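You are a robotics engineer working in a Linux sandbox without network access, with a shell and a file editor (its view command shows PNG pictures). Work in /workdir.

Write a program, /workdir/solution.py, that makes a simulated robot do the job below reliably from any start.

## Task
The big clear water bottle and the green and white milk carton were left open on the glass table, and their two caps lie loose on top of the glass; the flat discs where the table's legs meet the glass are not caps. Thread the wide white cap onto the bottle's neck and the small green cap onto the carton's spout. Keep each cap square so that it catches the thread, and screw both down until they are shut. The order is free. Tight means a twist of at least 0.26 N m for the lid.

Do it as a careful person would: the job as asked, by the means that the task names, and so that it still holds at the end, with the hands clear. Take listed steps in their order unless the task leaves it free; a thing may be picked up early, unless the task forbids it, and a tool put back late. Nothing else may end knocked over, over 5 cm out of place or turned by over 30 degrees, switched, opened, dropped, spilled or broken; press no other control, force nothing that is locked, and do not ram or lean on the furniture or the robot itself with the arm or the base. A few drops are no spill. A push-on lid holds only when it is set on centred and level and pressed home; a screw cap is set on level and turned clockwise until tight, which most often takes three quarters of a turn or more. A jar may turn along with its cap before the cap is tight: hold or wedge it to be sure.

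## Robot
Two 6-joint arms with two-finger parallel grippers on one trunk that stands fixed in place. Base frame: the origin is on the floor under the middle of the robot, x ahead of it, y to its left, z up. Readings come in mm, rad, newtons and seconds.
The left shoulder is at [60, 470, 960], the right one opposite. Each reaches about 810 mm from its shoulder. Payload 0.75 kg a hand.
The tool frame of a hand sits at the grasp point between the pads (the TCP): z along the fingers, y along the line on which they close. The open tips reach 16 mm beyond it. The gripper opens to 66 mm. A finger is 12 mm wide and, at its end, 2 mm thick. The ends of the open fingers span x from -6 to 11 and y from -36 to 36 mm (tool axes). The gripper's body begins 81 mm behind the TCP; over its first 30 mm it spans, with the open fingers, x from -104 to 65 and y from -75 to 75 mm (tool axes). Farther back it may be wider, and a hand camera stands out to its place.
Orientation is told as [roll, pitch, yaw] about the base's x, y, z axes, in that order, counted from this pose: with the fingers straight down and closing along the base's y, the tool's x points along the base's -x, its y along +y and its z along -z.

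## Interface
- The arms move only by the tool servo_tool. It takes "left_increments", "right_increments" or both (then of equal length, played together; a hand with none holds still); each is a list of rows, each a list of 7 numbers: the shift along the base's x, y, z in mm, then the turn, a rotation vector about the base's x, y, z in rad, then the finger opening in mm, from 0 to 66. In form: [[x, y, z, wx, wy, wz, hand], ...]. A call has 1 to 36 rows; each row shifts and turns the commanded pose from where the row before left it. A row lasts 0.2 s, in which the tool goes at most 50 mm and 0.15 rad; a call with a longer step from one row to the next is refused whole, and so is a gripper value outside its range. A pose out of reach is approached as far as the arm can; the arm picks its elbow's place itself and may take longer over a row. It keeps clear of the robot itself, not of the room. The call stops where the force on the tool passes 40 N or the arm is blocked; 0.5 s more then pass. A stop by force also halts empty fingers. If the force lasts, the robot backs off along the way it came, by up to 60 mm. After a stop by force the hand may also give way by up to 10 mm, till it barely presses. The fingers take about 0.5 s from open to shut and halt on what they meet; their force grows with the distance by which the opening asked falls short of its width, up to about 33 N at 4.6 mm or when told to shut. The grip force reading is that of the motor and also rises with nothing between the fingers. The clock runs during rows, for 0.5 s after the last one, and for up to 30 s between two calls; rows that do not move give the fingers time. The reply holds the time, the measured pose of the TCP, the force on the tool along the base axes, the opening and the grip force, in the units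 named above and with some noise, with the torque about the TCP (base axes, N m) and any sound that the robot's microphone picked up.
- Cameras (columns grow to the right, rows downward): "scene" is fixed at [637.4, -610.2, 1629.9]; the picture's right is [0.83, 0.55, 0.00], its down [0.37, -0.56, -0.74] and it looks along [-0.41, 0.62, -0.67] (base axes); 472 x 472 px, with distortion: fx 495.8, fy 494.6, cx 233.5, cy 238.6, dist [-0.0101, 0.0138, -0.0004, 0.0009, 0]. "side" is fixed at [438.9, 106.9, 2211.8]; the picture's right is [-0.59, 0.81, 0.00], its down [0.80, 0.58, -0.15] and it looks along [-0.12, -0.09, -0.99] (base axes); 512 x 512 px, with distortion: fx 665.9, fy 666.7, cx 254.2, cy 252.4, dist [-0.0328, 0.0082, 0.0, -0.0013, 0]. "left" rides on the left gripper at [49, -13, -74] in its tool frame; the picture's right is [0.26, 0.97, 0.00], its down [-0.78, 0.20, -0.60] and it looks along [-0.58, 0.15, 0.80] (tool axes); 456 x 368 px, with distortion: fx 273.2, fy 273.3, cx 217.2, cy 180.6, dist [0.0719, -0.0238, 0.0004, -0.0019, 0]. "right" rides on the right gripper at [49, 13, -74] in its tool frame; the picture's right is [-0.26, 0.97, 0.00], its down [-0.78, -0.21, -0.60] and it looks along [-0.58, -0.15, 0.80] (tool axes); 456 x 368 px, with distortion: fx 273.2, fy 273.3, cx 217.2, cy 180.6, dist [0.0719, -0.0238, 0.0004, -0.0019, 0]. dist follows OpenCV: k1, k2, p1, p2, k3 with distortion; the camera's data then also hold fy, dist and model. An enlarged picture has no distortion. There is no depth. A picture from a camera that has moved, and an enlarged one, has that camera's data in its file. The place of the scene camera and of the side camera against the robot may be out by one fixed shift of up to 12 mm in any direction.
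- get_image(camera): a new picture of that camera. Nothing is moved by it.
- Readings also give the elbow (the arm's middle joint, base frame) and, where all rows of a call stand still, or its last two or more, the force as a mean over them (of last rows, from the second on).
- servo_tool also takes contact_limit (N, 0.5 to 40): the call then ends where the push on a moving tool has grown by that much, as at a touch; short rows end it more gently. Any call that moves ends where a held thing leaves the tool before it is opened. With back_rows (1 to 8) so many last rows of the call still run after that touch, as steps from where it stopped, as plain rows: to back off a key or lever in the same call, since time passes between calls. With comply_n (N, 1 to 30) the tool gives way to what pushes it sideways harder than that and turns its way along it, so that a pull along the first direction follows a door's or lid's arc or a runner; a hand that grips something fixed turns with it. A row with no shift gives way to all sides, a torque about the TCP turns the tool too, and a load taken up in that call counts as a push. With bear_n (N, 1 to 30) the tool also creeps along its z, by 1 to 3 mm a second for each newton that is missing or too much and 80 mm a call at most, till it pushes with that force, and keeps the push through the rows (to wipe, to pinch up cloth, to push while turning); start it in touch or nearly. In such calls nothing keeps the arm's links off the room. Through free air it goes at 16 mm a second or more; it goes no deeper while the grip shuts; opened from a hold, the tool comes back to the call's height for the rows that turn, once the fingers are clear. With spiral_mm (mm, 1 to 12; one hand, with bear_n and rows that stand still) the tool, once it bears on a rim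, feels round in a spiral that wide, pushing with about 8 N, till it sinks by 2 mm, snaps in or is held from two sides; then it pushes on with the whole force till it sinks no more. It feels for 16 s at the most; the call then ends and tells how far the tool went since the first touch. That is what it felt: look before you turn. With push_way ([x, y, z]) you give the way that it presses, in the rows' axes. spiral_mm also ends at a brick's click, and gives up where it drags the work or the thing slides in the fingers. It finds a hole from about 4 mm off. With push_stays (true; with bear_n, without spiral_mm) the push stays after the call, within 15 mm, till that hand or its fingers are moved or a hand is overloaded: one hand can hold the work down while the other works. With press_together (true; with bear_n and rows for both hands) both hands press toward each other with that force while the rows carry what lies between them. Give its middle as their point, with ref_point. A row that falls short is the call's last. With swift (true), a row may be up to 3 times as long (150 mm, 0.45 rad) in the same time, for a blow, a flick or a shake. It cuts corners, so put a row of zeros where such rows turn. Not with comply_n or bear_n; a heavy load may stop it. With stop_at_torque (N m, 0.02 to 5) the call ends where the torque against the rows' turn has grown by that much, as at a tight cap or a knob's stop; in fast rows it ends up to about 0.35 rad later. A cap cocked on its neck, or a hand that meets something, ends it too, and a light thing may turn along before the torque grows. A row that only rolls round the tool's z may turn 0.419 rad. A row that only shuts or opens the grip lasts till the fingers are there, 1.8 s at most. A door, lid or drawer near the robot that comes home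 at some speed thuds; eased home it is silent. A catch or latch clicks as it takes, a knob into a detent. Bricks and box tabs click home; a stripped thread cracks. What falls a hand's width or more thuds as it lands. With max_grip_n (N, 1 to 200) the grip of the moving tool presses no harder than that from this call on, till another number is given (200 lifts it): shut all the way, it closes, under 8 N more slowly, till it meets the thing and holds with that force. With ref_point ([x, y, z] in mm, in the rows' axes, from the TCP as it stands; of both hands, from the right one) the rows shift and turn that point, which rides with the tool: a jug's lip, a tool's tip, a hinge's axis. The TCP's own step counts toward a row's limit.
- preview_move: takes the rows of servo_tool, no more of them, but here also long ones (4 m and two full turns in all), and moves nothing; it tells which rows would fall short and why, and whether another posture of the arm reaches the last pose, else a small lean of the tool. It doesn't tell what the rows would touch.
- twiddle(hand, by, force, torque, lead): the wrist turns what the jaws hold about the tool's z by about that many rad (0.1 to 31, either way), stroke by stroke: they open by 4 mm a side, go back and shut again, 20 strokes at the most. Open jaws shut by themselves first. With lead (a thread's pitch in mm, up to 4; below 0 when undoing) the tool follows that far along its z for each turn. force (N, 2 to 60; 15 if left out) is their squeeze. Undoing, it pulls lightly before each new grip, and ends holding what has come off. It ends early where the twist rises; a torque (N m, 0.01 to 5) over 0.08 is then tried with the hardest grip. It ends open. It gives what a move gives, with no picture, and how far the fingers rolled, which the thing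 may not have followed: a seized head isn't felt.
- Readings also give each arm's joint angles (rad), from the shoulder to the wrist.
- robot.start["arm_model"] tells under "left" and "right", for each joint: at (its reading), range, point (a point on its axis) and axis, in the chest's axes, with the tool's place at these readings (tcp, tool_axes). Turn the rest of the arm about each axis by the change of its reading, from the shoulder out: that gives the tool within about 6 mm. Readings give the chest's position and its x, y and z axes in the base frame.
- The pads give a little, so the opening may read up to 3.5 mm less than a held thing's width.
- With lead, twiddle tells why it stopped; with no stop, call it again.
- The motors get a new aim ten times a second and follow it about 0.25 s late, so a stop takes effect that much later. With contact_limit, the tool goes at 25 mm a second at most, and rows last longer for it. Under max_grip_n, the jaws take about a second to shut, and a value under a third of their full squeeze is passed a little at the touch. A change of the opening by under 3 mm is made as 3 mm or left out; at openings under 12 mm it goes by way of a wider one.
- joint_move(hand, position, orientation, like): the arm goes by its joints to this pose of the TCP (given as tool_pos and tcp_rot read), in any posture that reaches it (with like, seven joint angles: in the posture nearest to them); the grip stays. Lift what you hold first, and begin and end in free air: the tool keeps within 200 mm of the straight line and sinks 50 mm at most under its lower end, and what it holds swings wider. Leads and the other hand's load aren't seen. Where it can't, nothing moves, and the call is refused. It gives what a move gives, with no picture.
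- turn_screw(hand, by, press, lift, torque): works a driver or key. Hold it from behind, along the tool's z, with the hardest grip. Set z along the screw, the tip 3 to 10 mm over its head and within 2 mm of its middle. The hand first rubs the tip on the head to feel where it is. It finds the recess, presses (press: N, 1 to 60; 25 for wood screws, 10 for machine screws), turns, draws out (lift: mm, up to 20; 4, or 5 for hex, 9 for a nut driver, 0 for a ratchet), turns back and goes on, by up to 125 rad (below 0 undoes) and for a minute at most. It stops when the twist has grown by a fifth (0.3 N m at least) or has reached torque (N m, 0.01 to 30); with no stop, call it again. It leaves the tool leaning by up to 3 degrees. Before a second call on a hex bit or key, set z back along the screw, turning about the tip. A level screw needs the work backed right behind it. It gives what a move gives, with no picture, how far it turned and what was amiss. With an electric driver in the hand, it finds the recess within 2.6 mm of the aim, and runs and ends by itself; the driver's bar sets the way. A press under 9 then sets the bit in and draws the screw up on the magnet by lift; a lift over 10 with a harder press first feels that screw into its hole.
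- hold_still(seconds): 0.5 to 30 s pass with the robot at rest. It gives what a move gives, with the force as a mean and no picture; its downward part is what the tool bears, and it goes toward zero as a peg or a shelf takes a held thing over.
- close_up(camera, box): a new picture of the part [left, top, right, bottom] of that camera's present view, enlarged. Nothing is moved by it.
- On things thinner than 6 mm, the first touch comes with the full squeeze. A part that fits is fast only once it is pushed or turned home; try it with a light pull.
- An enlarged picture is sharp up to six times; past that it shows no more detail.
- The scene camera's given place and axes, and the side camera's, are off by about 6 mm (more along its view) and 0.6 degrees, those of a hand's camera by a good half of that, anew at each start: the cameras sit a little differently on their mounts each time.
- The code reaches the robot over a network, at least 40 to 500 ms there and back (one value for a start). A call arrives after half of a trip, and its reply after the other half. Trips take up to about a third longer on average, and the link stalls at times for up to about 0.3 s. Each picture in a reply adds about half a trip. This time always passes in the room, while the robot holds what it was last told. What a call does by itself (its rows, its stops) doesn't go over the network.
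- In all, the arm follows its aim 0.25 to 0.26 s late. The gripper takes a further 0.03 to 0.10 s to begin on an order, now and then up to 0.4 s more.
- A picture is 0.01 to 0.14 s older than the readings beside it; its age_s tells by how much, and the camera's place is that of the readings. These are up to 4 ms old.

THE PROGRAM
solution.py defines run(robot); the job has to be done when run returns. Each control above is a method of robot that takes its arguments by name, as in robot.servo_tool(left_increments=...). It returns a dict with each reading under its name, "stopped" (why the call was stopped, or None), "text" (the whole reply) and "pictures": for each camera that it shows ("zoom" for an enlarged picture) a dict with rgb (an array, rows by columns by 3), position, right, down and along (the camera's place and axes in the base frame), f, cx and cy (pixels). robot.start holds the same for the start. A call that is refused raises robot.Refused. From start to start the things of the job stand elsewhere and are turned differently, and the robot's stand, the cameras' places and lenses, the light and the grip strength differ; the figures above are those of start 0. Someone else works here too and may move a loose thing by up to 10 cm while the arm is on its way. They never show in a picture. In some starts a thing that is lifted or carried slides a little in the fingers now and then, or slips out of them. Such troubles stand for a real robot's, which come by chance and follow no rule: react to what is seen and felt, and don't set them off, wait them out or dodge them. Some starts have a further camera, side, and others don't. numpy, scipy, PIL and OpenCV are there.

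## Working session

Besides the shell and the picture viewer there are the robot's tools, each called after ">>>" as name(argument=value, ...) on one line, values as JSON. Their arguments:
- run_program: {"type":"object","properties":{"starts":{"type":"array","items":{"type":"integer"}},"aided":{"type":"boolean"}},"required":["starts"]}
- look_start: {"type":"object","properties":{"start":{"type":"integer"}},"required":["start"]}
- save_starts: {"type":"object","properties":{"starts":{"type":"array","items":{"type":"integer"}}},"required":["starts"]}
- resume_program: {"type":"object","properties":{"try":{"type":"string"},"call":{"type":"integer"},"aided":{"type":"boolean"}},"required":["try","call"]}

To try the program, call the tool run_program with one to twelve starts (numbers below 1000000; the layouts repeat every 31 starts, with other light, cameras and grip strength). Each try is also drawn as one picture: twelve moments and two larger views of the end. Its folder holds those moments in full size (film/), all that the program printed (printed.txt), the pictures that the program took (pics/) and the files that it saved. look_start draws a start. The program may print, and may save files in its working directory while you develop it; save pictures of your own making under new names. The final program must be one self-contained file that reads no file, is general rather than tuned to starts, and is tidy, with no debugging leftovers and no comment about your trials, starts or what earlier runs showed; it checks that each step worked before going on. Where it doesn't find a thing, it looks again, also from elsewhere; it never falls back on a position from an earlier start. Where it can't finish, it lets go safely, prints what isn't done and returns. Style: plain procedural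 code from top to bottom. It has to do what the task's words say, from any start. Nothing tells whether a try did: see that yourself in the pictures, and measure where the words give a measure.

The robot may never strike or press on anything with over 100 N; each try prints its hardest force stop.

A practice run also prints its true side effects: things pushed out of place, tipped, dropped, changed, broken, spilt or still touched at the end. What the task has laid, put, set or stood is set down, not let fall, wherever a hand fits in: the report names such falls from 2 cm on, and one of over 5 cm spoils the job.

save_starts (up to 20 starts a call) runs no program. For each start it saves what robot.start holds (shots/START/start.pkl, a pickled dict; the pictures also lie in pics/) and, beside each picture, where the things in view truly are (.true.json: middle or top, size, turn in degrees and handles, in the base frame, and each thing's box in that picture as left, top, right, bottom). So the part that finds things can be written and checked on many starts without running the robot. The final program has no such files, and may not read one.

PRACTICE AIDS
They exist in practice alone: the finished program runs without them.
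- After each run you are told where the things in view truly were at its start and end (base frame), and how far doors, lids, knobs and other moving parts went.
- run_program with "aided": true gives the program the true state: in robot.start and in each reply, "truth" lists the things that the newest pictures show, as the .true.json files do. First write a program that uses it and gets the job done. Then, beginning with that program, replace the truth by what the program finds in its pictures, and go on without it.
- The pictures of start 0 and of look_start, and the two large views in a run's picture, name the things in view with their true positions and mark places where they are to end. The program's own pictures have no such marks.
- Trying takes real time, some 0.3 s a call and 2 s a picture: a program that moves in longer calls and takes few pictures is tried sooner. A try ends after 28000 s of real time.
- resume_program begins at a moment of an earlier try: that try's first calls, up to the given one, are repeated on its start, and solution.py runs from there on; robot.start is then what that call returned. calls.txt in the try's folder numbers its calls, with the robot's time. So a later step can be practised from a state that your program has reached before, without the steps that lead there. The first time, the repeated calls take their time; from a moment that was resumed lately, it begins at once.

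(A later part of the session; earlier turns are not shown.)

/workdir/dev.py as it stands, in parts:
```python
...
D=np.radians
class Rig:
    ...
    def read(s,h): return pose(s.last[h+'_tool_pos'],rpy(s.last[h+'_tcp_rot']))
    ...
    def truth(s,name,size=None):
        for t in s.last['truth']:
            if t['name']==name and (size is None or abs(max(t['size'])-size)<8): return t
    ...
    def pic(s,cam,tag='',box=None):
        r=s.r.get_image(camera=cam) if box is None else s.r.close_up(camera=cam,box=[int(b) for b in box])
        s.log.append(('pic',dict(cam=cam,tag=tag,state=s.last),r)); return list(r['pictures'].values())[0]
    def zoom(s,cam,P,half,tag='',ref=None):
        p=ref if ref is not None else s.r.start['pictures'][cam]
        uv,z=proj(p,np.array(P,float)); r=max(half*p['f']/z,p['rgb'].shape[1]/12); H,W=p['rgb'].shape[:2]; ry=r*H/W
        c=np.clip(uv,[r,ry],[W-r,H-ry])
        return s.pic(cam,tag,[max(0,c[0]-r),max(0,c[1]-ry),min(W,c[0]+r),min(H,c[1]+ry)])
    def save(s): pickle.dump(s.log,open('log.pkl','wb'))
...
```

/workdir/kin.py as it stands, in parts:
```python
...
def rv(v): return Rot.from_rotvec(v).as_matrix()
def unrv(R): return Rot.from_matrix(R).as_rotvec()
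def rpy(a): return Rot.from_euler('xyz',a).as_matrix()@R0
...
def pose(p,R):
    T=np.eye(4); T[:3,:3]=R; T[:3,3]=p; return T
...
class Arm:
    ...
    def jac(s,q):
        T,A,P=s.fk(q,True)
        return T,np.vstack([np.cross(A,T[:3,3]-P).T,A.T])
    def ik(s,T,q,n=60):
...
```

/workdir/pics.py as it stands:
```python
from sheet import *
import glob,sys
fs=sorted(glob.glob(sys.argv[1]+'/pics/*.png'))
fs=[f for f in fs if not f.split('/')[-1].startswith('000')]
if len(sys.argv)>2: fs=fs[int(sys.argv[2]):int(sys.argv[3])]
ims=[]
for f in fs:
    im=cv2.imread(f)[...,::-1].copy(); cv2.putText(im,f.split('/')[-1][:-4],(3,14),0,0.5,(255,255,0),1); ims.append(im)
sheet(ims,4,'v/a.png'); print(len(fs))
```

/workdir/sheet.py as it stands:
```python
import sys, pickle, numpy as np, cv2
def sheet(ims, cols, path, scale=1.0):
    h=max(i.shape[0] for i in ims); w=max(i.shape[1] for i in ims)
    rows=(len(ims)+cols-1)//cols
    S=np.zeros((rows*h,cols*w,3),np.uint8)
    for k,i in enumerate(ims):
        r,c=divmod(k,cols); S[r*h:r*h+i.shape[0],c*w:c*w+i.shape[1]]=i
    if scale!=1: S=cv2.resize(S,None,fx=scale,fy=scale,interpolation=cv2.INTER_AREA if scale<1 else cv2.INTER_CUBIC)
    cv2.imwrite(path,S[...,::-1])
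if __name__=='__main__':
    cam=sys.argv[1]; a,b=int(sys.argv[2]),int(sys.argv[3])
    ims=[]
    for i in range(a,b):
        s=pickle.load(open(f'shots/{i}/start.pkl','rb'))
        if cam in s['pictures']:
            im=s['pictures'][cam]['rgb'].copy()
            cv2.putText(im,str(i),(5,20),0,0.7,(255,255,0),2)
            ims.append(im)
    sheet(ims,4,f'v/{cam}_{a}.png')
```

```bash
cd /workdir; cat runs/006_start3/printed.txt | cut -c1-220 | head -12; python3 pics.py runs/006_start3; cat runs/006_start3/calls.txt | tail -22
```

```text
dict_keys(['stopped', 'text', 'time_s', 'left_tool_pos', 'left_tcp_rot', 'left_force', 'left_moment', 'left_width', 'left_grasp_force', 'left_joint angles', 'left_elbow', 'right_tool_pos', 'right_tcp_rot', 'right_force',
  32.1 servo      l p [ 463.8  148.5 1000.2] err [ 0.8 -0.3 -5.8] [0.23 0.47 0.17] F [ 20.5 -17.8  12.7] M [0.3  0.19 0.02] w 24.1 29.7  
      TRUTH [('big ', [430.0, 0.0, 894.0], -90.0, 0), ('milk', [465.0, 148.0, 867.0], -35.0, 2), ('lid', [468.0, 145.0, 990.0], -58.0, 4), ('lid', [310.0, -130.0, 764.0], -90.0, 0)]
  32.9 servo      l p [ 463.1  149.8 1000.5] err [  1.1   0.  -10.5] [0.34 0.61 0.17] F [ 3.7 -4.8  0.4] M [-0.22 -0.45  0.  ] w 24.1 30.2  
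      TRUTH [('big ', [430.0, 0.0, 894.0], -90.0, 0), ('milk', [465.0, 149.0, 867.0], -35.0, 2), ('lid', [468.0, 146.0, 990.0], -58.0, 4), ('lid', [310.0, -130.0, 764.0], -90.0, 0)]
  33.8 servo      l p [ 461.6  151.5 1003.8] err [  0.6   1.7 -12.2] [0.67 1.01 0.23] F [-12.    9.3  -8.9] M [-0.28 -0.34  0.03] w 24.1 30.0  
      TRUTH [('big ', [430.0, 0.0, 894.0], -90.0, 0), ('milk', [467.0, 146.0, 866.0], -35.0, 0), ('lid', [466.0, 148.0, 993.0], -58.0, 4), ('lid', [310.0, -130.0, 764.0], -90.0, 0)]
  34.6 servo      l p [ 462.6  150.7 1010.3] err [ 0.6  2.9 -7.7] [0.34 0.61 0.23] F [-16.3  13.2 -11. ] M [-0.29 -0.36  0.01] w 24.1 30.6  
      TRUTH [('big ', [430.0, 0.0, 894.0], -90.0, 0), ('milk', [467.0, 146.0, 866.0], -35.0, 0), ('lid', [467.0, 147.0, 1000.0], -58.0, 4), ('lid', [310.0, -130.0, 764.0], -90.0, 0)]
  35.4 servo      l p [ 463.6  150.1 1010.4] err [ 1.6  3.3 -2.6] [0.16 0.38 0.23] F [ 4.7 -3.   5.1] M [ 0.28  0.33 -0.04] w 24.1 30.4  
      TRUTH [('big ', [430.0, 0.0, 894.0], -90.0, 0), ('milk', [467.0, 146.0, 866.0], -35.0, 0), ('lid', [468.0, 146.0, 1000.0], -58.0, 4), ('lid', [310.0, -130.0, 764.0], -90.0, 0)]
      TRUTH [('big ', [430.0, 0.0, 894.0], -90.0, 0), ('milk', [467.0, 146.0, 866.0], -35.0, 0), ('lid', [468.0, 146.0, 1000.0], -58.0, 4), ('lid', [310.0, -130.0, 764.0], -90.0, 0)]
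11
32 29.4 s close_up
33 29.6 s close_up
34 30.9 s hold_still
35 32.1 s servo_tool
36 32.9 s servo_tool
37 33.8 s servo_tool
38 34.6 s servo_tool
39 35.4 s servo_tool
40 35.6 s close_up
41 35.8 s close_up
42 38.7 s servo_tool
43 38.8 s close_up
44 39.0 s close_up
45 56.3 s servo_tool
46 56.5 s close_up
47 56.7 s close_up
48 86.2 s twiddle
49 86.3 s close_up
50 86.5 s close_up
51 139.6 s twiddle
52 139.7 s close_up
53 139.9 s close_up
```

View /workdir/v/a.png

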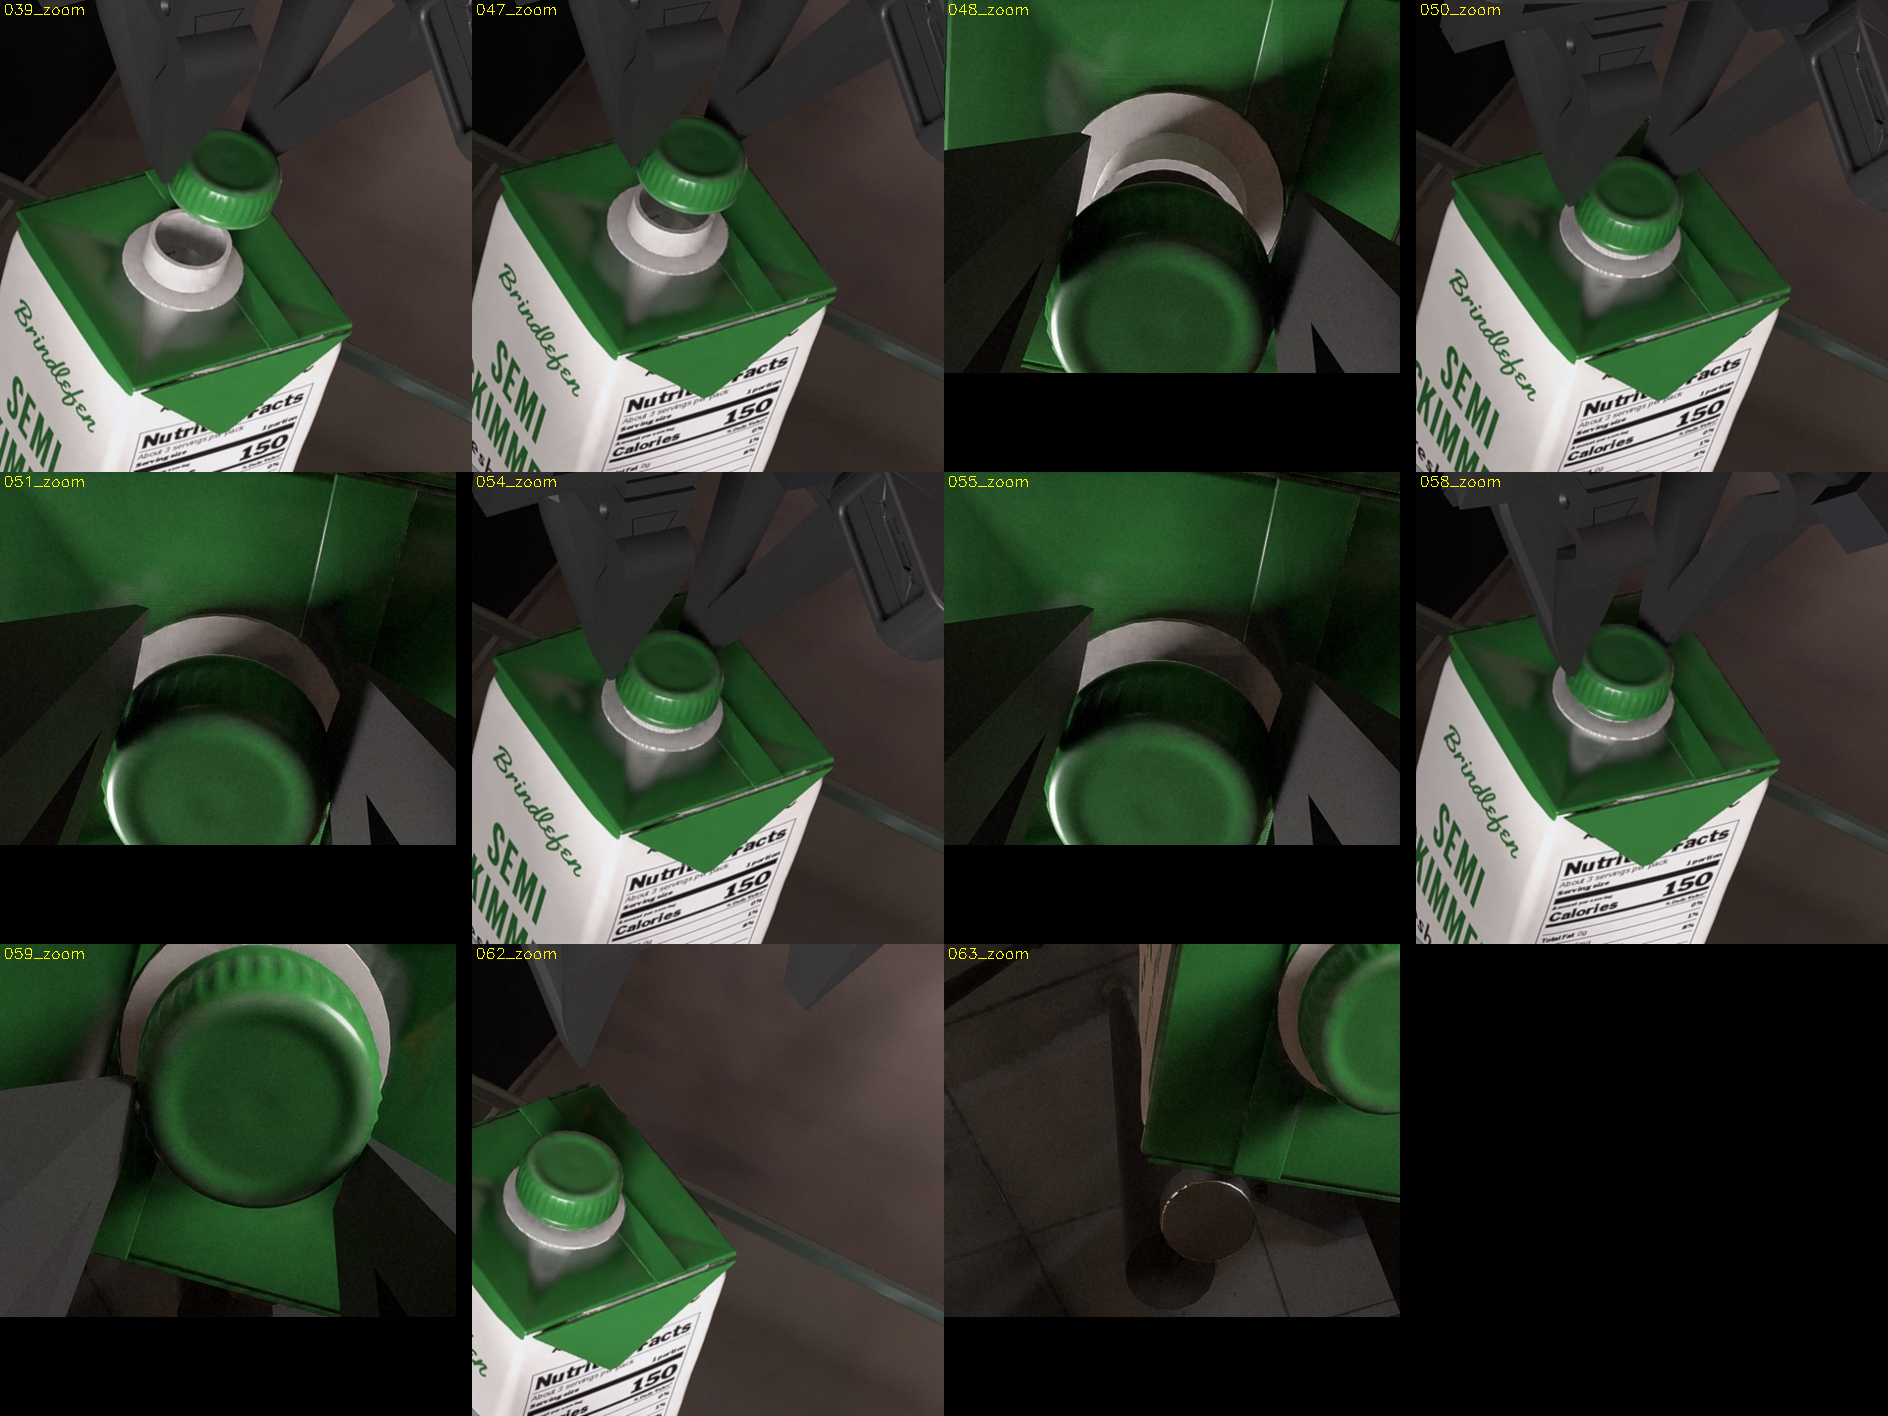

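```bash
cd /workdir; cat >> dev.py <<'E'
def resume(robot,n):
    st=pickle.load(open(f'/workdir/shots/{n}/start.pkl','rb')); robot.start['pictures']=st['pictures']
    return Rig(robot,n)
def raw(g,h,rows,tag='',**kw):
    g.last=g.r.servo_tool(**{h+'_increments':[[float(x) for x in r] for r in rows]},**kw); g.cmd[h]=g.read(h); r=g.last
    T=g.read(h); extra=[l for l in r['text'].split('\n') if not l.startswith(('left_','right_','chest','time_s')) and 'joints allow' not in l]
    print(f"{r['time_s']:6.1f} {tag:6s}",T[:3,3],np.degrees(r[h+'_tcp_rot']).round(1),'F',np.array(r[h+'_force']),'M',np.array(r[h+'_moment']),'w',r[h+'_width'],[e[:90] for e in extra] or '')
    g.log.append(('move',dict(h=h,tag=tag,cmd=T),r))
def tr2(g,a,s):
    A=g.truth(a); B=g.truth('lid',s); print('         ',A['centre'],A['yaw'],A['tilt'],'| cap',B['centre'],B['foot_top_z'],B['yaw'],B['tilt'],'rel',(B['yaw']-A['yaw'])%360)
E
cat > solution.py <<'E'
import sys; sys.path.insert(0,'/workdir')
from dev import *
def run(robot):
    g=resume(robot,3); h='left'; g.w[h]=0
    try:
        raw(g,h,[[0,0,0,0,0,0,0]]*5,'bear',bear_n=12); tr2(g,'milk carton',27)
        print(g.last['text'].split('\n')[-1])
        for i in range(11):
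            raw(g,h,[[0,0,0,0,0,-0.1,0]]*3,'turn',bear_n=12); tr2(g,'milk carton',27)
        g.zoom('scene',[467,146,985],40); g.pic(h,'x',[140,60,280,180])
    finally: g.save()
E
```

```text
(no output)
```

>>> resume_program(try="006_start3", call=44, aided=true)

```text
start 3: the program ran to its end; ended at 55 s after 14 calls; force stops 1, the hardest at 40 N; side effects: milk/cap is still touched; picture: runs/007_start3/film.png
truly, at the start (base frame, mm): big water bottle middle [430.0, 0.0, 894.0], turned -90.0 degrees; milk carton middle [467.0, 146.0, 866.0], turned -35.0 degrees; lid middle [310.0, -130.0, 764.0], turned -90.0 degrees; lid middle [290.0, 100.0, 755.0], turned -90.0 degrees
truly, at the end (base frame, mm): big water bottle middle [430.0, 0.0, 894.0], turned -90.0 degrees; milk carton middle [463.0, 147.0, 868.0], turned -39.0 degrees; lid middle [460.0, 152.0, 983.0], turned 129.0 degrees; lid middle [310.0, -130.0, 764.0], turned -90.0 degrees
-5.6  5.1  7.6] M [-0.05  0.11  0.06] w 24.1 
          [468.0, 144.0, 867.0] -33.0 0 | cap [468.0, 144.0, 984.0] [978.0, 989.0] -74.0 0 rel 319.0
  43.2 turn   [466.3 150.4 993.7] [  0.9  -2.1 -72.2] F [ 9.9 -6.5 19.4] M [0.19 0.41 0.09] w 23.9 
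          [468.0, 144.0, 867.0] -33.0 0 | cap [467.0, 144.0, 984.0] [978.0, 989.0] -91.0 1 rel 302.0
  44.4 turn   [466.3 150.4 993.7] [  1.3  -2.  -89.3] F [11.7 -8.6 23.8] M [0.4  0.69 0.09] w 23.9 
          [467.0, 144.0, 867.0] -34.0 1 | cap [465.0, 143.0, 984.0] [978.0, 990.0] -108.0 1 rel 286.0
  45.7 turn   [465.9 151.  993.9] [   1.5   -1.5 -106.5] F [ 8.7 -5.1 22.1] M [0.41 0.64 0.09] w 23.9 
          [465.0, 144.0, 867.0] -35.0 1 | cap [462.0, 144.0, 984.0] [978.0, 990.0] -126.0 2 rel 269.0
  46.9 turn   [465.8 151.8 993.8] [   1.6   -1.  -123.9] F [-3.1  4.1 14.4] M [0.35 0.45 0.08] w 23.9 
          [464.0, 144.0, 867.0] -36.0 2 | cap [460.0, 146.0, 984.0] [978.0, 990.0] -143.0 3 rel 253.0
  48.2 turn   [467.8 150.6 993.2] [   2.4   -0.3 -140.9] F [12.8 -8.  28.5] M [0.34 0.77 0.06] w 23.9 
          [464.0, 144.0, 867.0] -36.0 2 | cap [460.0, 146.0, 984.0] [977.0, 990.0] -160.0 3 rel 236.0
  49.5 turn   [467.1 151.2 993.1] [   2.     0.  -157.9] F [-4.9  5.9 15.2] M [-0.24 -0.11  0.08] w 23.9 
          [463.0, 146.0, 868.0] -37.0 3 | cap [458.0, 149.0, 984.0] [977.0, 990.0] -177.0 3 rel 220.0
  50.7 turn   [466.2 150.6 993.1] [   1.8    0.6 -175.2] F [-11.3  10.3  15.5] M [-0.22 -0.05  0.1 ] w 23.8 
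          [462.0, 146.0, 868.0] -37.0 4 | cap [457.0, 151.0, 984.0] [977.0, 990.0] 166.0 4 rel 203.0
  52.5 turn   [467.2 148.2 992.9] [  1.6   1.8 167.4] F [ 9.1 -6.1  7.6] M [ 0.24  0.32 -0.02] w 23.8 ['stops so far: 1, the hardest at 40 N', 'stopped in row 3 (left hand): the force on the tool passed its limit at 40 N (the readings']
          [463.0, 146.0, 868.0] -37.0 3 | cap [458.0, 151.0, 983.0] [977.0, 990.0] 149.0 4 rel 186.0
  53.7 turn   [468.6 147.9 992.8] [  1.8   2.7 150.7] F [ 8.7 -5.8 12.9] M [0.64 0.12 0.08] w 23.8 ['stops so far: 1, the hardest at 40 N']
          [464.0, 147.0, 868.0] -38.0 3 | cap [460.0, 153.0, 983.0] [977.0, 990.0] 132.0 4 rel 170.0
  54.5 turn   [468.6 146.8 992.9] [  1.8   3.  147.4] F [ 5.8 -4.3 11.7] M [ 0.16 -0.09  0.05] w 23.8 ['left hand out of reach, approached as far as the arm can: row 1 (row 1: joint 6 at its end', 'stops so far: 1, the hardest at 40 N']
          [464.0, 147.0, 868.0] -38.0 3 | cap [460.0, 152.0, 983.0] [977.0, 990.0] 129.0 3 rel 167.0
```

```bash
cd /workdir; cat $(ls -d runs/* | tail -1)/printed.txt | cut -c1-220
```

```text
  40.7 bear   [464.3 148.6 994.5] [  0.1  -1.4 -38.8] F [ 15.9 -12.7  20.8] M [0.5  0.3  0.01] w 24.1 
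          [468.0, 145.0, 867.0] -33.0 0 | cap [469.0, 145.0, 984.0] [978.0, 990.0] -58.0 1 rel 335.0
chest axes: [[1.0, 0.0, 0.0003], [0.0, 1.0, 0.0001], [-0.0003, -0.0001, 1.0]]
  42.0 turn   [464.2 149.8 994.3] [  0.5  -1.5 -55.2] F [-5.6  5.1  7.6] M [-0.05  0.11  0.06] w 24.1 
          [468.0, 144.0, 867.0] -33.0 0 | cap [468.0, 144.0, 984.0] [978.0, 989.0] -74.0 0 rel 319.0
  43.2 turn   [466.3 150.4 993.7] [  0.9  -2.1 -72.2] F [ 9.9 -6.5 19.4] M [0.19 0.41 0.09] w 23.9 
          [468.0, 144.0, 867.0] -33.0 0 | cap [467.0, 144.0, 984.0] [978.0, 989.0] -91.0 1 rel 302.0
  44.4 turn   [466.3 150.4 993.7] [  1.3  -2.  -89.3] F [11.7 -8.6 23.8] M [0.4  0.69 0.09] w 23.9 
          [467.0, 144.0, 867.0] -34.0 1 | cap [465.0, 143.0, 984.0] [978.0, 990.0] -108.0 1 rel 286.0
  45.7 turn   [465.9 151.  993.9] [   1.5   -1.5 -106.5] F [ 8.7 -5.1 22.1] M [0.41 0.64 0.09] w 23.9 
          [465.0, 144.0, 867.0] -35.0 1 | cap [462.0, 144.0, 984.0] [978.0, 990.0] -126.0 2 rel 269.0
  46.9 turn   [465.8 151.8 993.8] [   1.6   -1.  -123.9] F [-3.1  4.1 14.4] M [0.35 0.45 0.08] w 23.9 
          [464.0, 144.0, 867.0] -36.0 2 | cap [460.0, 146.0, 984.0] [978.0, 990.0] -143.0 3 rel 253.0
  48.2 turn   [467.8 150.6 993.2] [   2.4   -0.3 -140.9] F [12.8 -8.  28.5] M [0.34 0.77 0.06] w 23.9 
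          [464.0, 144.0, 867.0] -36.0 2 | cap [460.0, 146.0, 984.0] [977.0, 990.0] -160.0 3 rel 236.0
  49.5 turn   [467.1 151.2 993.1] [   2.     0.  -157.9] F [-4.9  5.9 15.2] M [-0.24 -0.11  0.08] w 23.9 
          [463.0, 146.0, 868.0] -37.0 3 | cap [458.0, 149.0, 984.0] [977.0, 990.0] -177.0 3 rel 220.0
  50.7 turn   [466.2 150.6 993.1] [   1.8    0.6 -175.2] F [-11.3  10.3  15.5] M [-0.22 -0.05  0.1 ] w 23.8 
          [462.0, 146.0, 868.0] -37.0 4 | cap [457.0, 151.0, 984.0] [977.0, 990.0] 166.0 4 rel 203.0
  52.5 turn   [467.2 148.2 992.9] [  1.6   1.8 167.4] F [ 9.1 -6.1  7.6] M [ 0.24  0.32 -0.02] w 23.8 ['stops so far: 1, the hardest at 40 N', 'stopped in row 3 (left hand): the force on the tool passed its limit at 40 N
          [463.0, 146.0, 868.0] -37.0 3 | cap [458.0, 151.0, 983.0] [977.0, 990.0] 149.0 4 rel 186.0
  53.7 turn   [468.6 147.9 992.8] [  1.8   2.7 150.7] F [ 8.7 -5.8 12.9] M [0.64 0.12 0.08] w 23.8 ['stops so far: 1, the hardest at 40 N']
          [464.0, 147.0, 868.0] -38.0 3 | cap [460.0, 153.0, 983.0] [977.0, 990.0] 132.0 4 rel 170.0
  54.5 turn   [468.6 146.8 992.9] [  1.8   3.  147.4] F [ 5.8 -4.3 11.7] M [ 0.16 -0.09  0.05] w 23.8 ['left hand out of reach, approached as far as the arm can: row 1 (row 1: joint 6 at its end', 'stops so far: 1, the h
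          [464.0, 147.0, 868.0] -38.0 3 | cap [460.0, 152.0, 983.0] [977.0, 990.0] 129.0 3 rel 167.0
```

```bash
cd /workdir; cat > jtau.py <<'E'
from dev import *
log=pickle.load(open(sys.argv[1]+'/log.pkl','rb'))
st=log[0][2] if 'arm_model' in log[0][2] else pickle.load(open('shots/3/start.pkl','rb'))
arm={h:Arm(st,h) for h in('left','right')}
print({k:v for k,v in st.items() if 'pos' in k or 'rot' in k})
prev={}
np.set_printoptions(precision=1,suppress=True,linewidth=200,formatter={'float':lambda x:f'{x:6.1f}'})
for k,m,r in log:
    if k!='move': continue
    h=m['h']; q=np.array(r[h+'_joint angles'])[J]
    qm,e=arm[h].ik(pose(r[h+'_tool_pos'],rpy(r[h+'_tcp_rot'])),q); qc,e2=arm[h].ik(m['cmd'],q)
    d=qm-prev.get(h,qm); prev[h]=qm
    Jm=arm[h].jac(qm)[1]; tau=Jm.T@np.r_[np.array(r[h+'_force'])/1000,r[h+'_moment']]
    print(f"{m['tag']:10s}",h[0],'moved',d*1000,'meas-cmd',(qm-qc)*1000,'tau',np.array2string(tau,formatter={'float':lambda x:f'{x:6.2f}'}))
E
python3 jtau.py runs/004_start3;python3 jtau.py runs/005_start3
```

```text
{'left_tool_pos': [258.6, 131.1, 1144.7], 'left_tcp_rot': [0.009, 0.007, -0.001], 'right_tool_pos': [275.7, -91.9, 1144.3], 'right_tcp_rot': [-0.01, 0.005, 0.0], 'chest position': [-0.1, 0.0, 959.9]}
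           l moved [   0.0    0.0    0.0    0.0    0.0    0.0] meas-cmd [ -11.8   21.4  -22.5   12.4   10.2   -6.3] tau [  0.07  -0.16  -4.37   0.01  -3.01   0.06]
zero       l moved [  -5.5   -0.9    1.8    2.5    0.5   -3.8] meas-cmd [ -17.2   20.6  -20.7   14.9   10.7  -10.0] tau [  0.15  -0.10  -4.32   0.06  -3.04   0.06]
zero       l moved [   1.3   -0.4    0.7   -2.0    0.2    0.8] meas-cmd [ -15.9   20.1  -20.0   12.9   10.9   -9.3] tau [  0.32   0.23  -3.98   0.20  -3.00   0.05]
(2, 0, 0)  l moved [  -3.4   -0.6   -0.2   -0.0    0.8   -4.4] meas-cmd [ -17.1   13.4  -14.8   12.9   12.5  -11.4] tau [ -0.02   0.26  -1.23  -0.07  -1.24   0.08]
(2, 0, 0)  l moved [  -2.3   -0.4    0.0    2.0   -0.1   -1.7] meas-cmd [ -17.1    6.9   -9.4   14.9   13.2  -10.9] tau [  0.12   0.90   1.06   0.03  -0.20   0.02]
(2, 0, 0)  l moved [  -2.6    0.5   -0.8   -0.0    0.3   -2.6] meas-cmd [ -17.6    1.3   -4.8   14.8   14.2  -11.4] tau [  0.21   0.64   1.80   0.04   0.78   0.05]
(-2, 0, 0) l moved [   0.9   -0.0   -0.3   -1.3   -0.3    0.5] meas-cmd [ -18.8    7.4  -10.6   13.6   13.1  -13.0] tau [ -0.09   0.62   0.49  -0.18  -0.08  -0.01]
(-2, 0, 0) l moved [   0.4    0.1   -0.1    0.0   -0.0    0.4] meas-cmd [ -20.7   13.6  -16.0   13.6   12.4  -14.8] tau [ -0.37   0.56  -1.18  -0.33  -1.52   0.02]
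(-2, 0, 0) l moved [   4.0   -1.1    1.0    0.3    1.0    4.1] meas-cmd [ -18.9   18.6  -20.3   13.9   12.6  -12.9] tau [ -0.34   0.05  -3.60  -0.29  -2.67   0.02]
(0, 2, 0)  l moved [  -2.3   -0.4    0.0   -0.0    0.4   -2.3] meas-cmd [ -13.4   19.9  -21.8   13.9   12.8   -7.5] tau [  0.23  -0.04  -4.63   0.15  -3.22   0.05]
(0, 2, 0)  l moved [  -9.1   -1.7    0.4   -0.1    1.4   -9.1] meas-cmd [ -14.8   20.0  -22.9   13.8   13.9   -8.9] tau [  0.27   0.07  -4.15   0.17  -3.03   0.01]
(0, -2, 0) l moved [   0.2   -0.7    1.0    0.0   -0.3    0.2] meas-cmd [ -22.3   17.6  -20.4   13.8   13.9  -16.4] tau [ -0.46   0.31  -3.20  -0.42  -2.60   0.05]
(0, -2, 0) l moved [   6.5   -0.0    0.4    0.1   -0.4    6.5] meas-cmd [ -23.6   15.8  -18.5   13.8   13.7  -17.6] tau [ -0.30   0.54  -3.18  -0.28  -2.66   0.03]
(0, 0, -2) l moved [   2.4   -0.1    5.0    0.4    0.2    2.5] meas-cmd [ -21.1   17.5  -22.0   14.2   20.5  -15.1] tau [  0.14  -0.12  -4.29   0.05  -2.12   0.01]
(0, 0, -2) l moved [  -0.4   -4.1   10.1   -0.6   -8.0   -0.7] meas-cmd [ -21.5   15.1  -20.3   13.6   19.2  -15.8] tau [ -0.44  -0.10  -4.29  -0.41  -2.03  -0.01]
(0, 0, -2) l moved [  -0.0   -4.1   10.9    1.4   -9.2    0.2] meas-cmd [ -21.6   12.7  -17.8   15.1   16.7  -15.5] tau [  0.15  -0.00  -4.48   0.08  -2.18   0.04]
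(0, 0, 2)  l moved [  -0.0   -0.5    2.5   -0.0   -2.0   -0.0] meas-cmd [ -21.6   10.5   -6.9   15.1    8.0  -15.6] tau [ -0.24   1.11  -0.45  -0.26  -1.38   0.02]
(0, 0, 2)  l moved [   0.9    0.9   -4.9   -1.4    6.5    0.6] meas-cmd [ -20.7    9.6   -3.4   13.6    7.8  -15.0] tau [  0.07   1.88   2.59  -0.01  -0.24   0.03]
(0, 0, 2)  l moved [   0.1   -0.6   -3.6    0.0    4.2    0.2] meas-cmd [ -20.6    7.3    1.4   13.7    5.3  -14.8] tau [ -0.08   1.88   2.78  -0.15  -0.12   0.02]
ring       r moved [   0.0    0.0    0.0    0.0    0.0    0.0] meas-cmd [  -2.8  -13.2   -2.4   14.6   15.9  -11.8] tau [  0.37  -3.78  -3.38   0.03  -1.23  -0.04]
zero       r moved [  -2.2    1.8    2.9    7.1   -4.6   -2.6] meas-cmd [  -5.0  -11.4    0.4   21.6   11.2  -14.4] tau [  0.69  -2.24  -0.99   0.13   0.09  -0.04]
ring       r moved [-163.0  194.0 -304.5  513.5  368.8 -851.0] meas-cmd [  -4.6    4.0   -8.9    8.6   28.9    4.7] tau [  3.19   3.23   6.92  -0.54   6.03   0.01]
zero       r moved [  -0.2    3.0   -5.9    1.5    4.6    0.2] meas-cmd [  -4.8    7.0  -14.8   10.1   33.5    4.9] tau [  2.95   3.12   6.51  -0.58   5.62  -0.04]
ring       r moved [ 326.2  -35.7   61.4 -1046.0  -57.0 1728.1] meas-cmd [  -5.5  -28.3   45.7   17.3  -23.2   -7.4] tau [ -3.21   3.02   6.82   0.46   5.71   0.03]
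zero       r moved [   1.4    4.5   -7.9   -5.3    6.3    2.4] meas-cmd [  -4.1  -23.8   37.8   12.0  -16.9   -5.0] tau [ -3.66   2.79   6.56   0.28   5.58  -0.03]
wc         r moved [-259.0 -514.4 1427.9 1478.3 -955.8 -2136.6] meas-cmd [ -12.3  -28.2    0.7  -19.7   42.0    7.2] tau [ -0.50  -2.23  -2.54   0.20  -0.40  -0.06]
wc         r moved [  -1.2  196.1   51.1  756.1  -63.0 -794.7] meas-cmd [ -13.3  -31.1    1.2 -128.0   21.7  109.2] tau [  0.71  -2.12  -2.25   0.19   0.58  -0.04]
spout      l moved [ 398.7  758.3 -560.8    4.4 -370.4 -271.8] meas-cmd [ -10.6  -17.6   30.9   18.3    2.3   -2.9] tau [ -0.04   1.92   6.23  -0.00   4.88   0.02]
gc         l moved [ 347.7   25.6  659.8    3.0 -522.5 -222.9] meas-cmd [  -5.2  -21.0    6.7   21.5   18.1  -18.9] tau [ -0.00  -2.58  -2.45   0.06  -0.37   0.05]
{'left_tool_pos': [258.6, 131.1, 1144.7], 'left_tcp_rot': [0.009, 0.007, -0.001], 'right_tool_pos': [275.7, -91.9, 1144.3], 'right_tcp_rot': [-0.01, 0.005, 0.0], 'chest position': [-0.1, 0.0, 959.9]}
           r moved [   0.0    0.0    0.0    0.0    0.0    0.0] meas-cmd [  -9.7   17.6  -26.8   11.6   15.4   -4.4] tau [  0.16  -0.13  -4.61   0.09  -3.08   0.07]
gc         l moved [   0.0    0.0    0.0    0.0    0.0    0.0] meas-cmd [  -3.6  -16.4    4.9   18.5   10.6  -17.4] tau [  0.53  -2.46  -2.34   0.21  -0.38   0.02]
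settle     l moved [  -1.9   14.1   -0.5   -8.9  -14.1    2.6] meas-cmd [  -9.0  -19.0    9.8   28.5    6.6  -32.7] tau [ -0.21  -2.20  -1.51   0.02   0.08   0.03]
settle     l moved [   2.1    2.4    2.8  -10.4   -0.9   17.7] meas-cmd [ -12.3  -19.1   17.2   27.6    1.8  -29.7] tau [ -0.16  -0.23   2.30   0.01   1.28   0.01]
settle     l moved [   3.3    2.6   -2.2    1.5    4.0    0.4] meas-cmd [ -12.2  -16.4   22.2   28.3    1.5  -26.2] tau [ -0.43   0.97   5.26  -0.06   2.80   0.07]
settle     l moved [   1.2    1.5   -5.9   -2.0    2.0   -1.6] meas-cmd [ -11.0  -12.3   21.3   27.0    3.3  -24.5] tau [ -0.05   1.26   5.20   0.12   2.72   0.11]
settle     l moved [  -0.2   -0.1   -1.0    0.5   -0.8   -3.5] meas-cmd [ -10.1   -8.4   19.3   26.3    4.3  -26.4] tau [ -0.16  -0.13   0.39   0.08   0.61   0.09]
settle     l moved [  -0.4    0.3   -0.5   -0.0    0.2   -0.4] meas-cmd [  -9.5   -4.2   17.0   25.6    5.3  -28.7] tau [ -0.32   0.39   1.13  -0.04   0.76  -0.00]
settle     l moved [   0.5   27.3   -0.4   -1.8  -44.5    1.8] meas-cmd [  -8.4  -18.9    6.8   24.3   15.4  -31.1] tau [  0.01  -2.62  -1.65   0.13   0.09   0.05]
settle     l moved [   0.1   14.7   11.4    1.1  -15.7    4.4] meas-cmd [  -7.2  -19.8    9.2   22.8    9.7  -27.2] tau [  0.12  -2.99  -2.84  -0.02  -0.55  -0.06]
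touch      l moved [  -0.3   19.2    6.1   -0.3  -24.3    3.0] meas-cmd [  -7.5  -57.9   15.7   23.9   42.2  -26.3] tau [ -0.45   1.65   2.48   0.00   0.75   0.09]
zero       l moved [  -0.0    0.0   -0.5   -0.3    1.5    0.2] meas-cmd [  -0.0    0.0   -0.5   -0.3    1.5    0.2] tau [ -0.01   0.97   1.46   0.08   0.35   0.05]
up         l moved [   0.8    0.8   -1.5   -1.1    4.7    1.5] meas-cmd [   0.8    5.3   -1.8   -1.4    1.4    1.7] tau [  0.00   0.65   0.36   0.06  -0.30   0.02]
grip       l moved [  -0.3   -0.3    0.1   -0.0    0.2   -0.3] meas-cmd [   0.4    5.0   -1.7   -1.4    1.6    1.4] tau [ -0.44  -0.31  -0.82  -0.02  -0.46   0.07]
lift       l moved [  -0.6  -41.2   -1.5   -0.9   67.0    0.9] meas-cmd [  -0.2   28.6    4.9   -2.4   -4.3    2.4] tau [  0.11   4.06   2.64   0.07   0.04   0.01]
lift       l moved [  -0.1 -251.2 -494.6   -2.2  742.2   -0.2] meas-cmd [  -0.3   42.4  -18.8   -5.1    1.8    3.5] tau [ -0.12   3.40   2.69  -0.16   0.04   0.04]
over       l moved [-332.0  370.4 -592.2    2.5  195.6  196.3] meas-cmd [  11.1   30.2  -59.9   -4.1   25.7   -1.6] tau [ -0.16   4.26   7.30  -0.08   5.80  -0.03]
```

```bash
cd /workdir; cat > lines.py <<'E'
from dev import *
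import cv2
from sheet import sheet
def rays(p,uv):
    K=np.array([[p['f'],0,p['cx']],[0,p.get('fy',p['f']),p['cy']],[0,0,1]])
    xy=cv2.undistortPoints(np.asarray(uv,float).reshape(-1,1,2),K,np.array(p.get('dist',np.zeros(5)),float)).reshape(-1,2)
    d=np.c_[xy,np.ones(len(xy))]; return d/np.linalg.norm(d,axis=1)[:,None]
def camR(p): return Rot.from_matrix(np.array([p['right'],p['down'],p['along']]).T).as_matrix()
def segs(p):
    g=np.log(p['rgb'].astype(np.float32).mean(2)+8)
    g=g-cv2.GaussianBlur(g,(0,0),12)
    g=np.clip(128+g*250,0,255).astype(np.uint8)
    L=cv2.createLineSegmentDetector(cv2.LSD_REFINE_STD,0.8,0.6,1.5).detect(g)[0].reshape(-1,4)
    ln=np.hypot(L[:,0]-L[:,2],L[:,1]-L[:,3]); return L[ln>18],g
def att(p,yaws=None):
    L,g=segs(p); R=camR(p)
    a=rays(p,L[:,:2])@R.T; b=rays(p,L[:,2:])@R.T
    n=np.cross(a,b); ln=np.linalg.norm(n,axis=1); n/=ln[:,None]; m=a+b; m/=np.linalg.norm(m,axis=1)[:,None]
    px=ln*p['f']
    t=D(np.arange(-8,8.1,0.5)); yaws=D(np.arange(0,90,0.5)) if yaws is None else yaws
    best=(-1,)
    for tx in t:
        for ty in t:
            Q=rv([tx,ty,0]); nn=n@Q.T; mm=m@Q.T
            dx=np.stack([np.cos(yaws),np.sin(yaws),0*yaws]); dy=np.stack([-np.sin(yaws),np.cos(yaws),0*yaws])
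            e=np.minimum(np.minimum(np.abs(nn@dx),np.abs(nn@dy)),np.abs(nn[:,2:3]))
            s=(px[:,None]*np.exp(-0.5*(e/D(0.6))**2)).sum(0); k=s.argmax()
            if s[k]>best[0]: best=(s[k],tx,ty,yaws[k])
    Q=rv([0,0,-best[3]])@rv([best[1],best[2],0])
    for it in range(15):
        nn=n@Q.T; k=np.abs(nn).argmin(1); e=nn[np.arange(len(n)),k]; ax=np.eye(3)[k]
        sig=np.hypot(D(0.1),2.0/px**1.5)*1.0
        w=1/sig**2/(1+(e/sig/2)**2)**2
        Jm=np.cross(nn,ax); H=Jm.T@(Jm*w[:,None])+np.eye(3)/D(5)**2
        Q=rv(-np.linalg.solve(H,Jm.T@(w*e)))@Q
    inl=np.abs(e)<2.5*sig
    yaw=np.arctan2(Q[0,1],Q[0,0]); tilt=unrv(rv([0,0,yaw])@Q)
    im=cv2.cvtColor(g,cv2.COLOR_GRAY2RGB)//2
    for l,kk,i in zip(L,k,inl): cv2.line(im,(int(l[0]),int(l[1])),(int(l[2]),int(l[3])),[(255,0,0),(0,255,0),(80,80,255)][kk] if i else (200,200,200),1)
    return np.degrees(tilt[:2]),np.degrees(yaw)%90,np.degrees(np.sqrt(np.diag(np.linalg.inv(H)))),px[inl].sum(),im
if __name__=='__main__':
    ims=[]
    for i in (0,1,2,3,4,5):
        s=pickle.load(open(f'shots/{i}/start.pkl','rb'))
        for c,p in s['pictures'].items():
            *r,im=att(p); print(i,c,*r); 
            if i<3: ims.append(im)
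    sheet(ims,4,'v/a.png')
E
python3 lines.py
```

```text
0 scene [ 0.36 -0.36] 0.5569334531248665 [0.1  0.1  0.08] 5423.013635726513
0 right [-2.17  0.41] 1.3428543707871043 [0.21 0.35 0.14] 1895.2498598055004
0 left [-2.98  4.53] 1.8460117458663685 [0.13 0.19 0.09] 1797.7015099874297
0 side [ 0.04 -0.14] 0.12628771340636152 [0.12 0.26 0.04] 5035.1765148924005
1 scene [-0.19  0.13] 0.6314215741426619 [0.15 0.11 0.09] 3329.705702913955
1 right [-2.31  2.12] 87.31238969722432 [0.29 0.18 0.14] 1449.29379804231
1 left [0.07 0.48] 86.46325014103827 [0.2  0.14 0.1 ] 2517.396659802548
1 side [-0.    0.33] 0.4070420755176386 [0.11 0.17 0.05] 4754.028523117825
2 scene [-0.33  0.01] 0.41223362965585064 [0.15 0.19 0.05] 3521.8019432184587
2 right [-0.54 -0.36] 0.3130994272746833 [0.18 0.22 0.1 ] 2632.3677745621007
2 left [ 1.09 -1.32] 0.2951445441444415 [0.12 0.26 0.1 ] 2091.072364111344
3 scene [-0.32  0.02] 0.5086352497115519 [0.15 0.15 0.09] 3074.46922812261
3 right [1.83 0.48] 0.9006052951307928 [0.2  0.25 0.12] 1875.1166814918652
3 left [-0.53  1.94] 0.36618766376747963 [0.19 0.29 0.14] 1765.5050868461037
3 side [-0.45 -0.15] 89.99975013241581 [0.12 0.2  0.05] 4816.402517454547
4 scene [0.05 0.03] 0.2625234908321457 [0.41 0.11 0.12] 3408.760255818881
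4 right [-0.21 -1.  ] 89.19179020274267 [0.17 0.14 0.09] 2557.5658908079417
4 left [ 1.04 -1.68] 87.9377669958374 [0.3  0.18 0.15] 1638.4155952287977
4 side [ 0.01 -0.32] 0.12106858134125743 [0.19 0.24 0.05] 4322.040090626317
5 scene [0.25 0.08] 0.5812312408492943 [0.17 0.22 0.06] 3538.4353599894903
5 right [-1.58 -0.58] 88.56311872870334 [0.21 0.16 0.11] 3058.66892381315
5 left [-1.6   1.05] 0.4173113534635214 [0.15 0.19 0.09] 2444.136713063304
```

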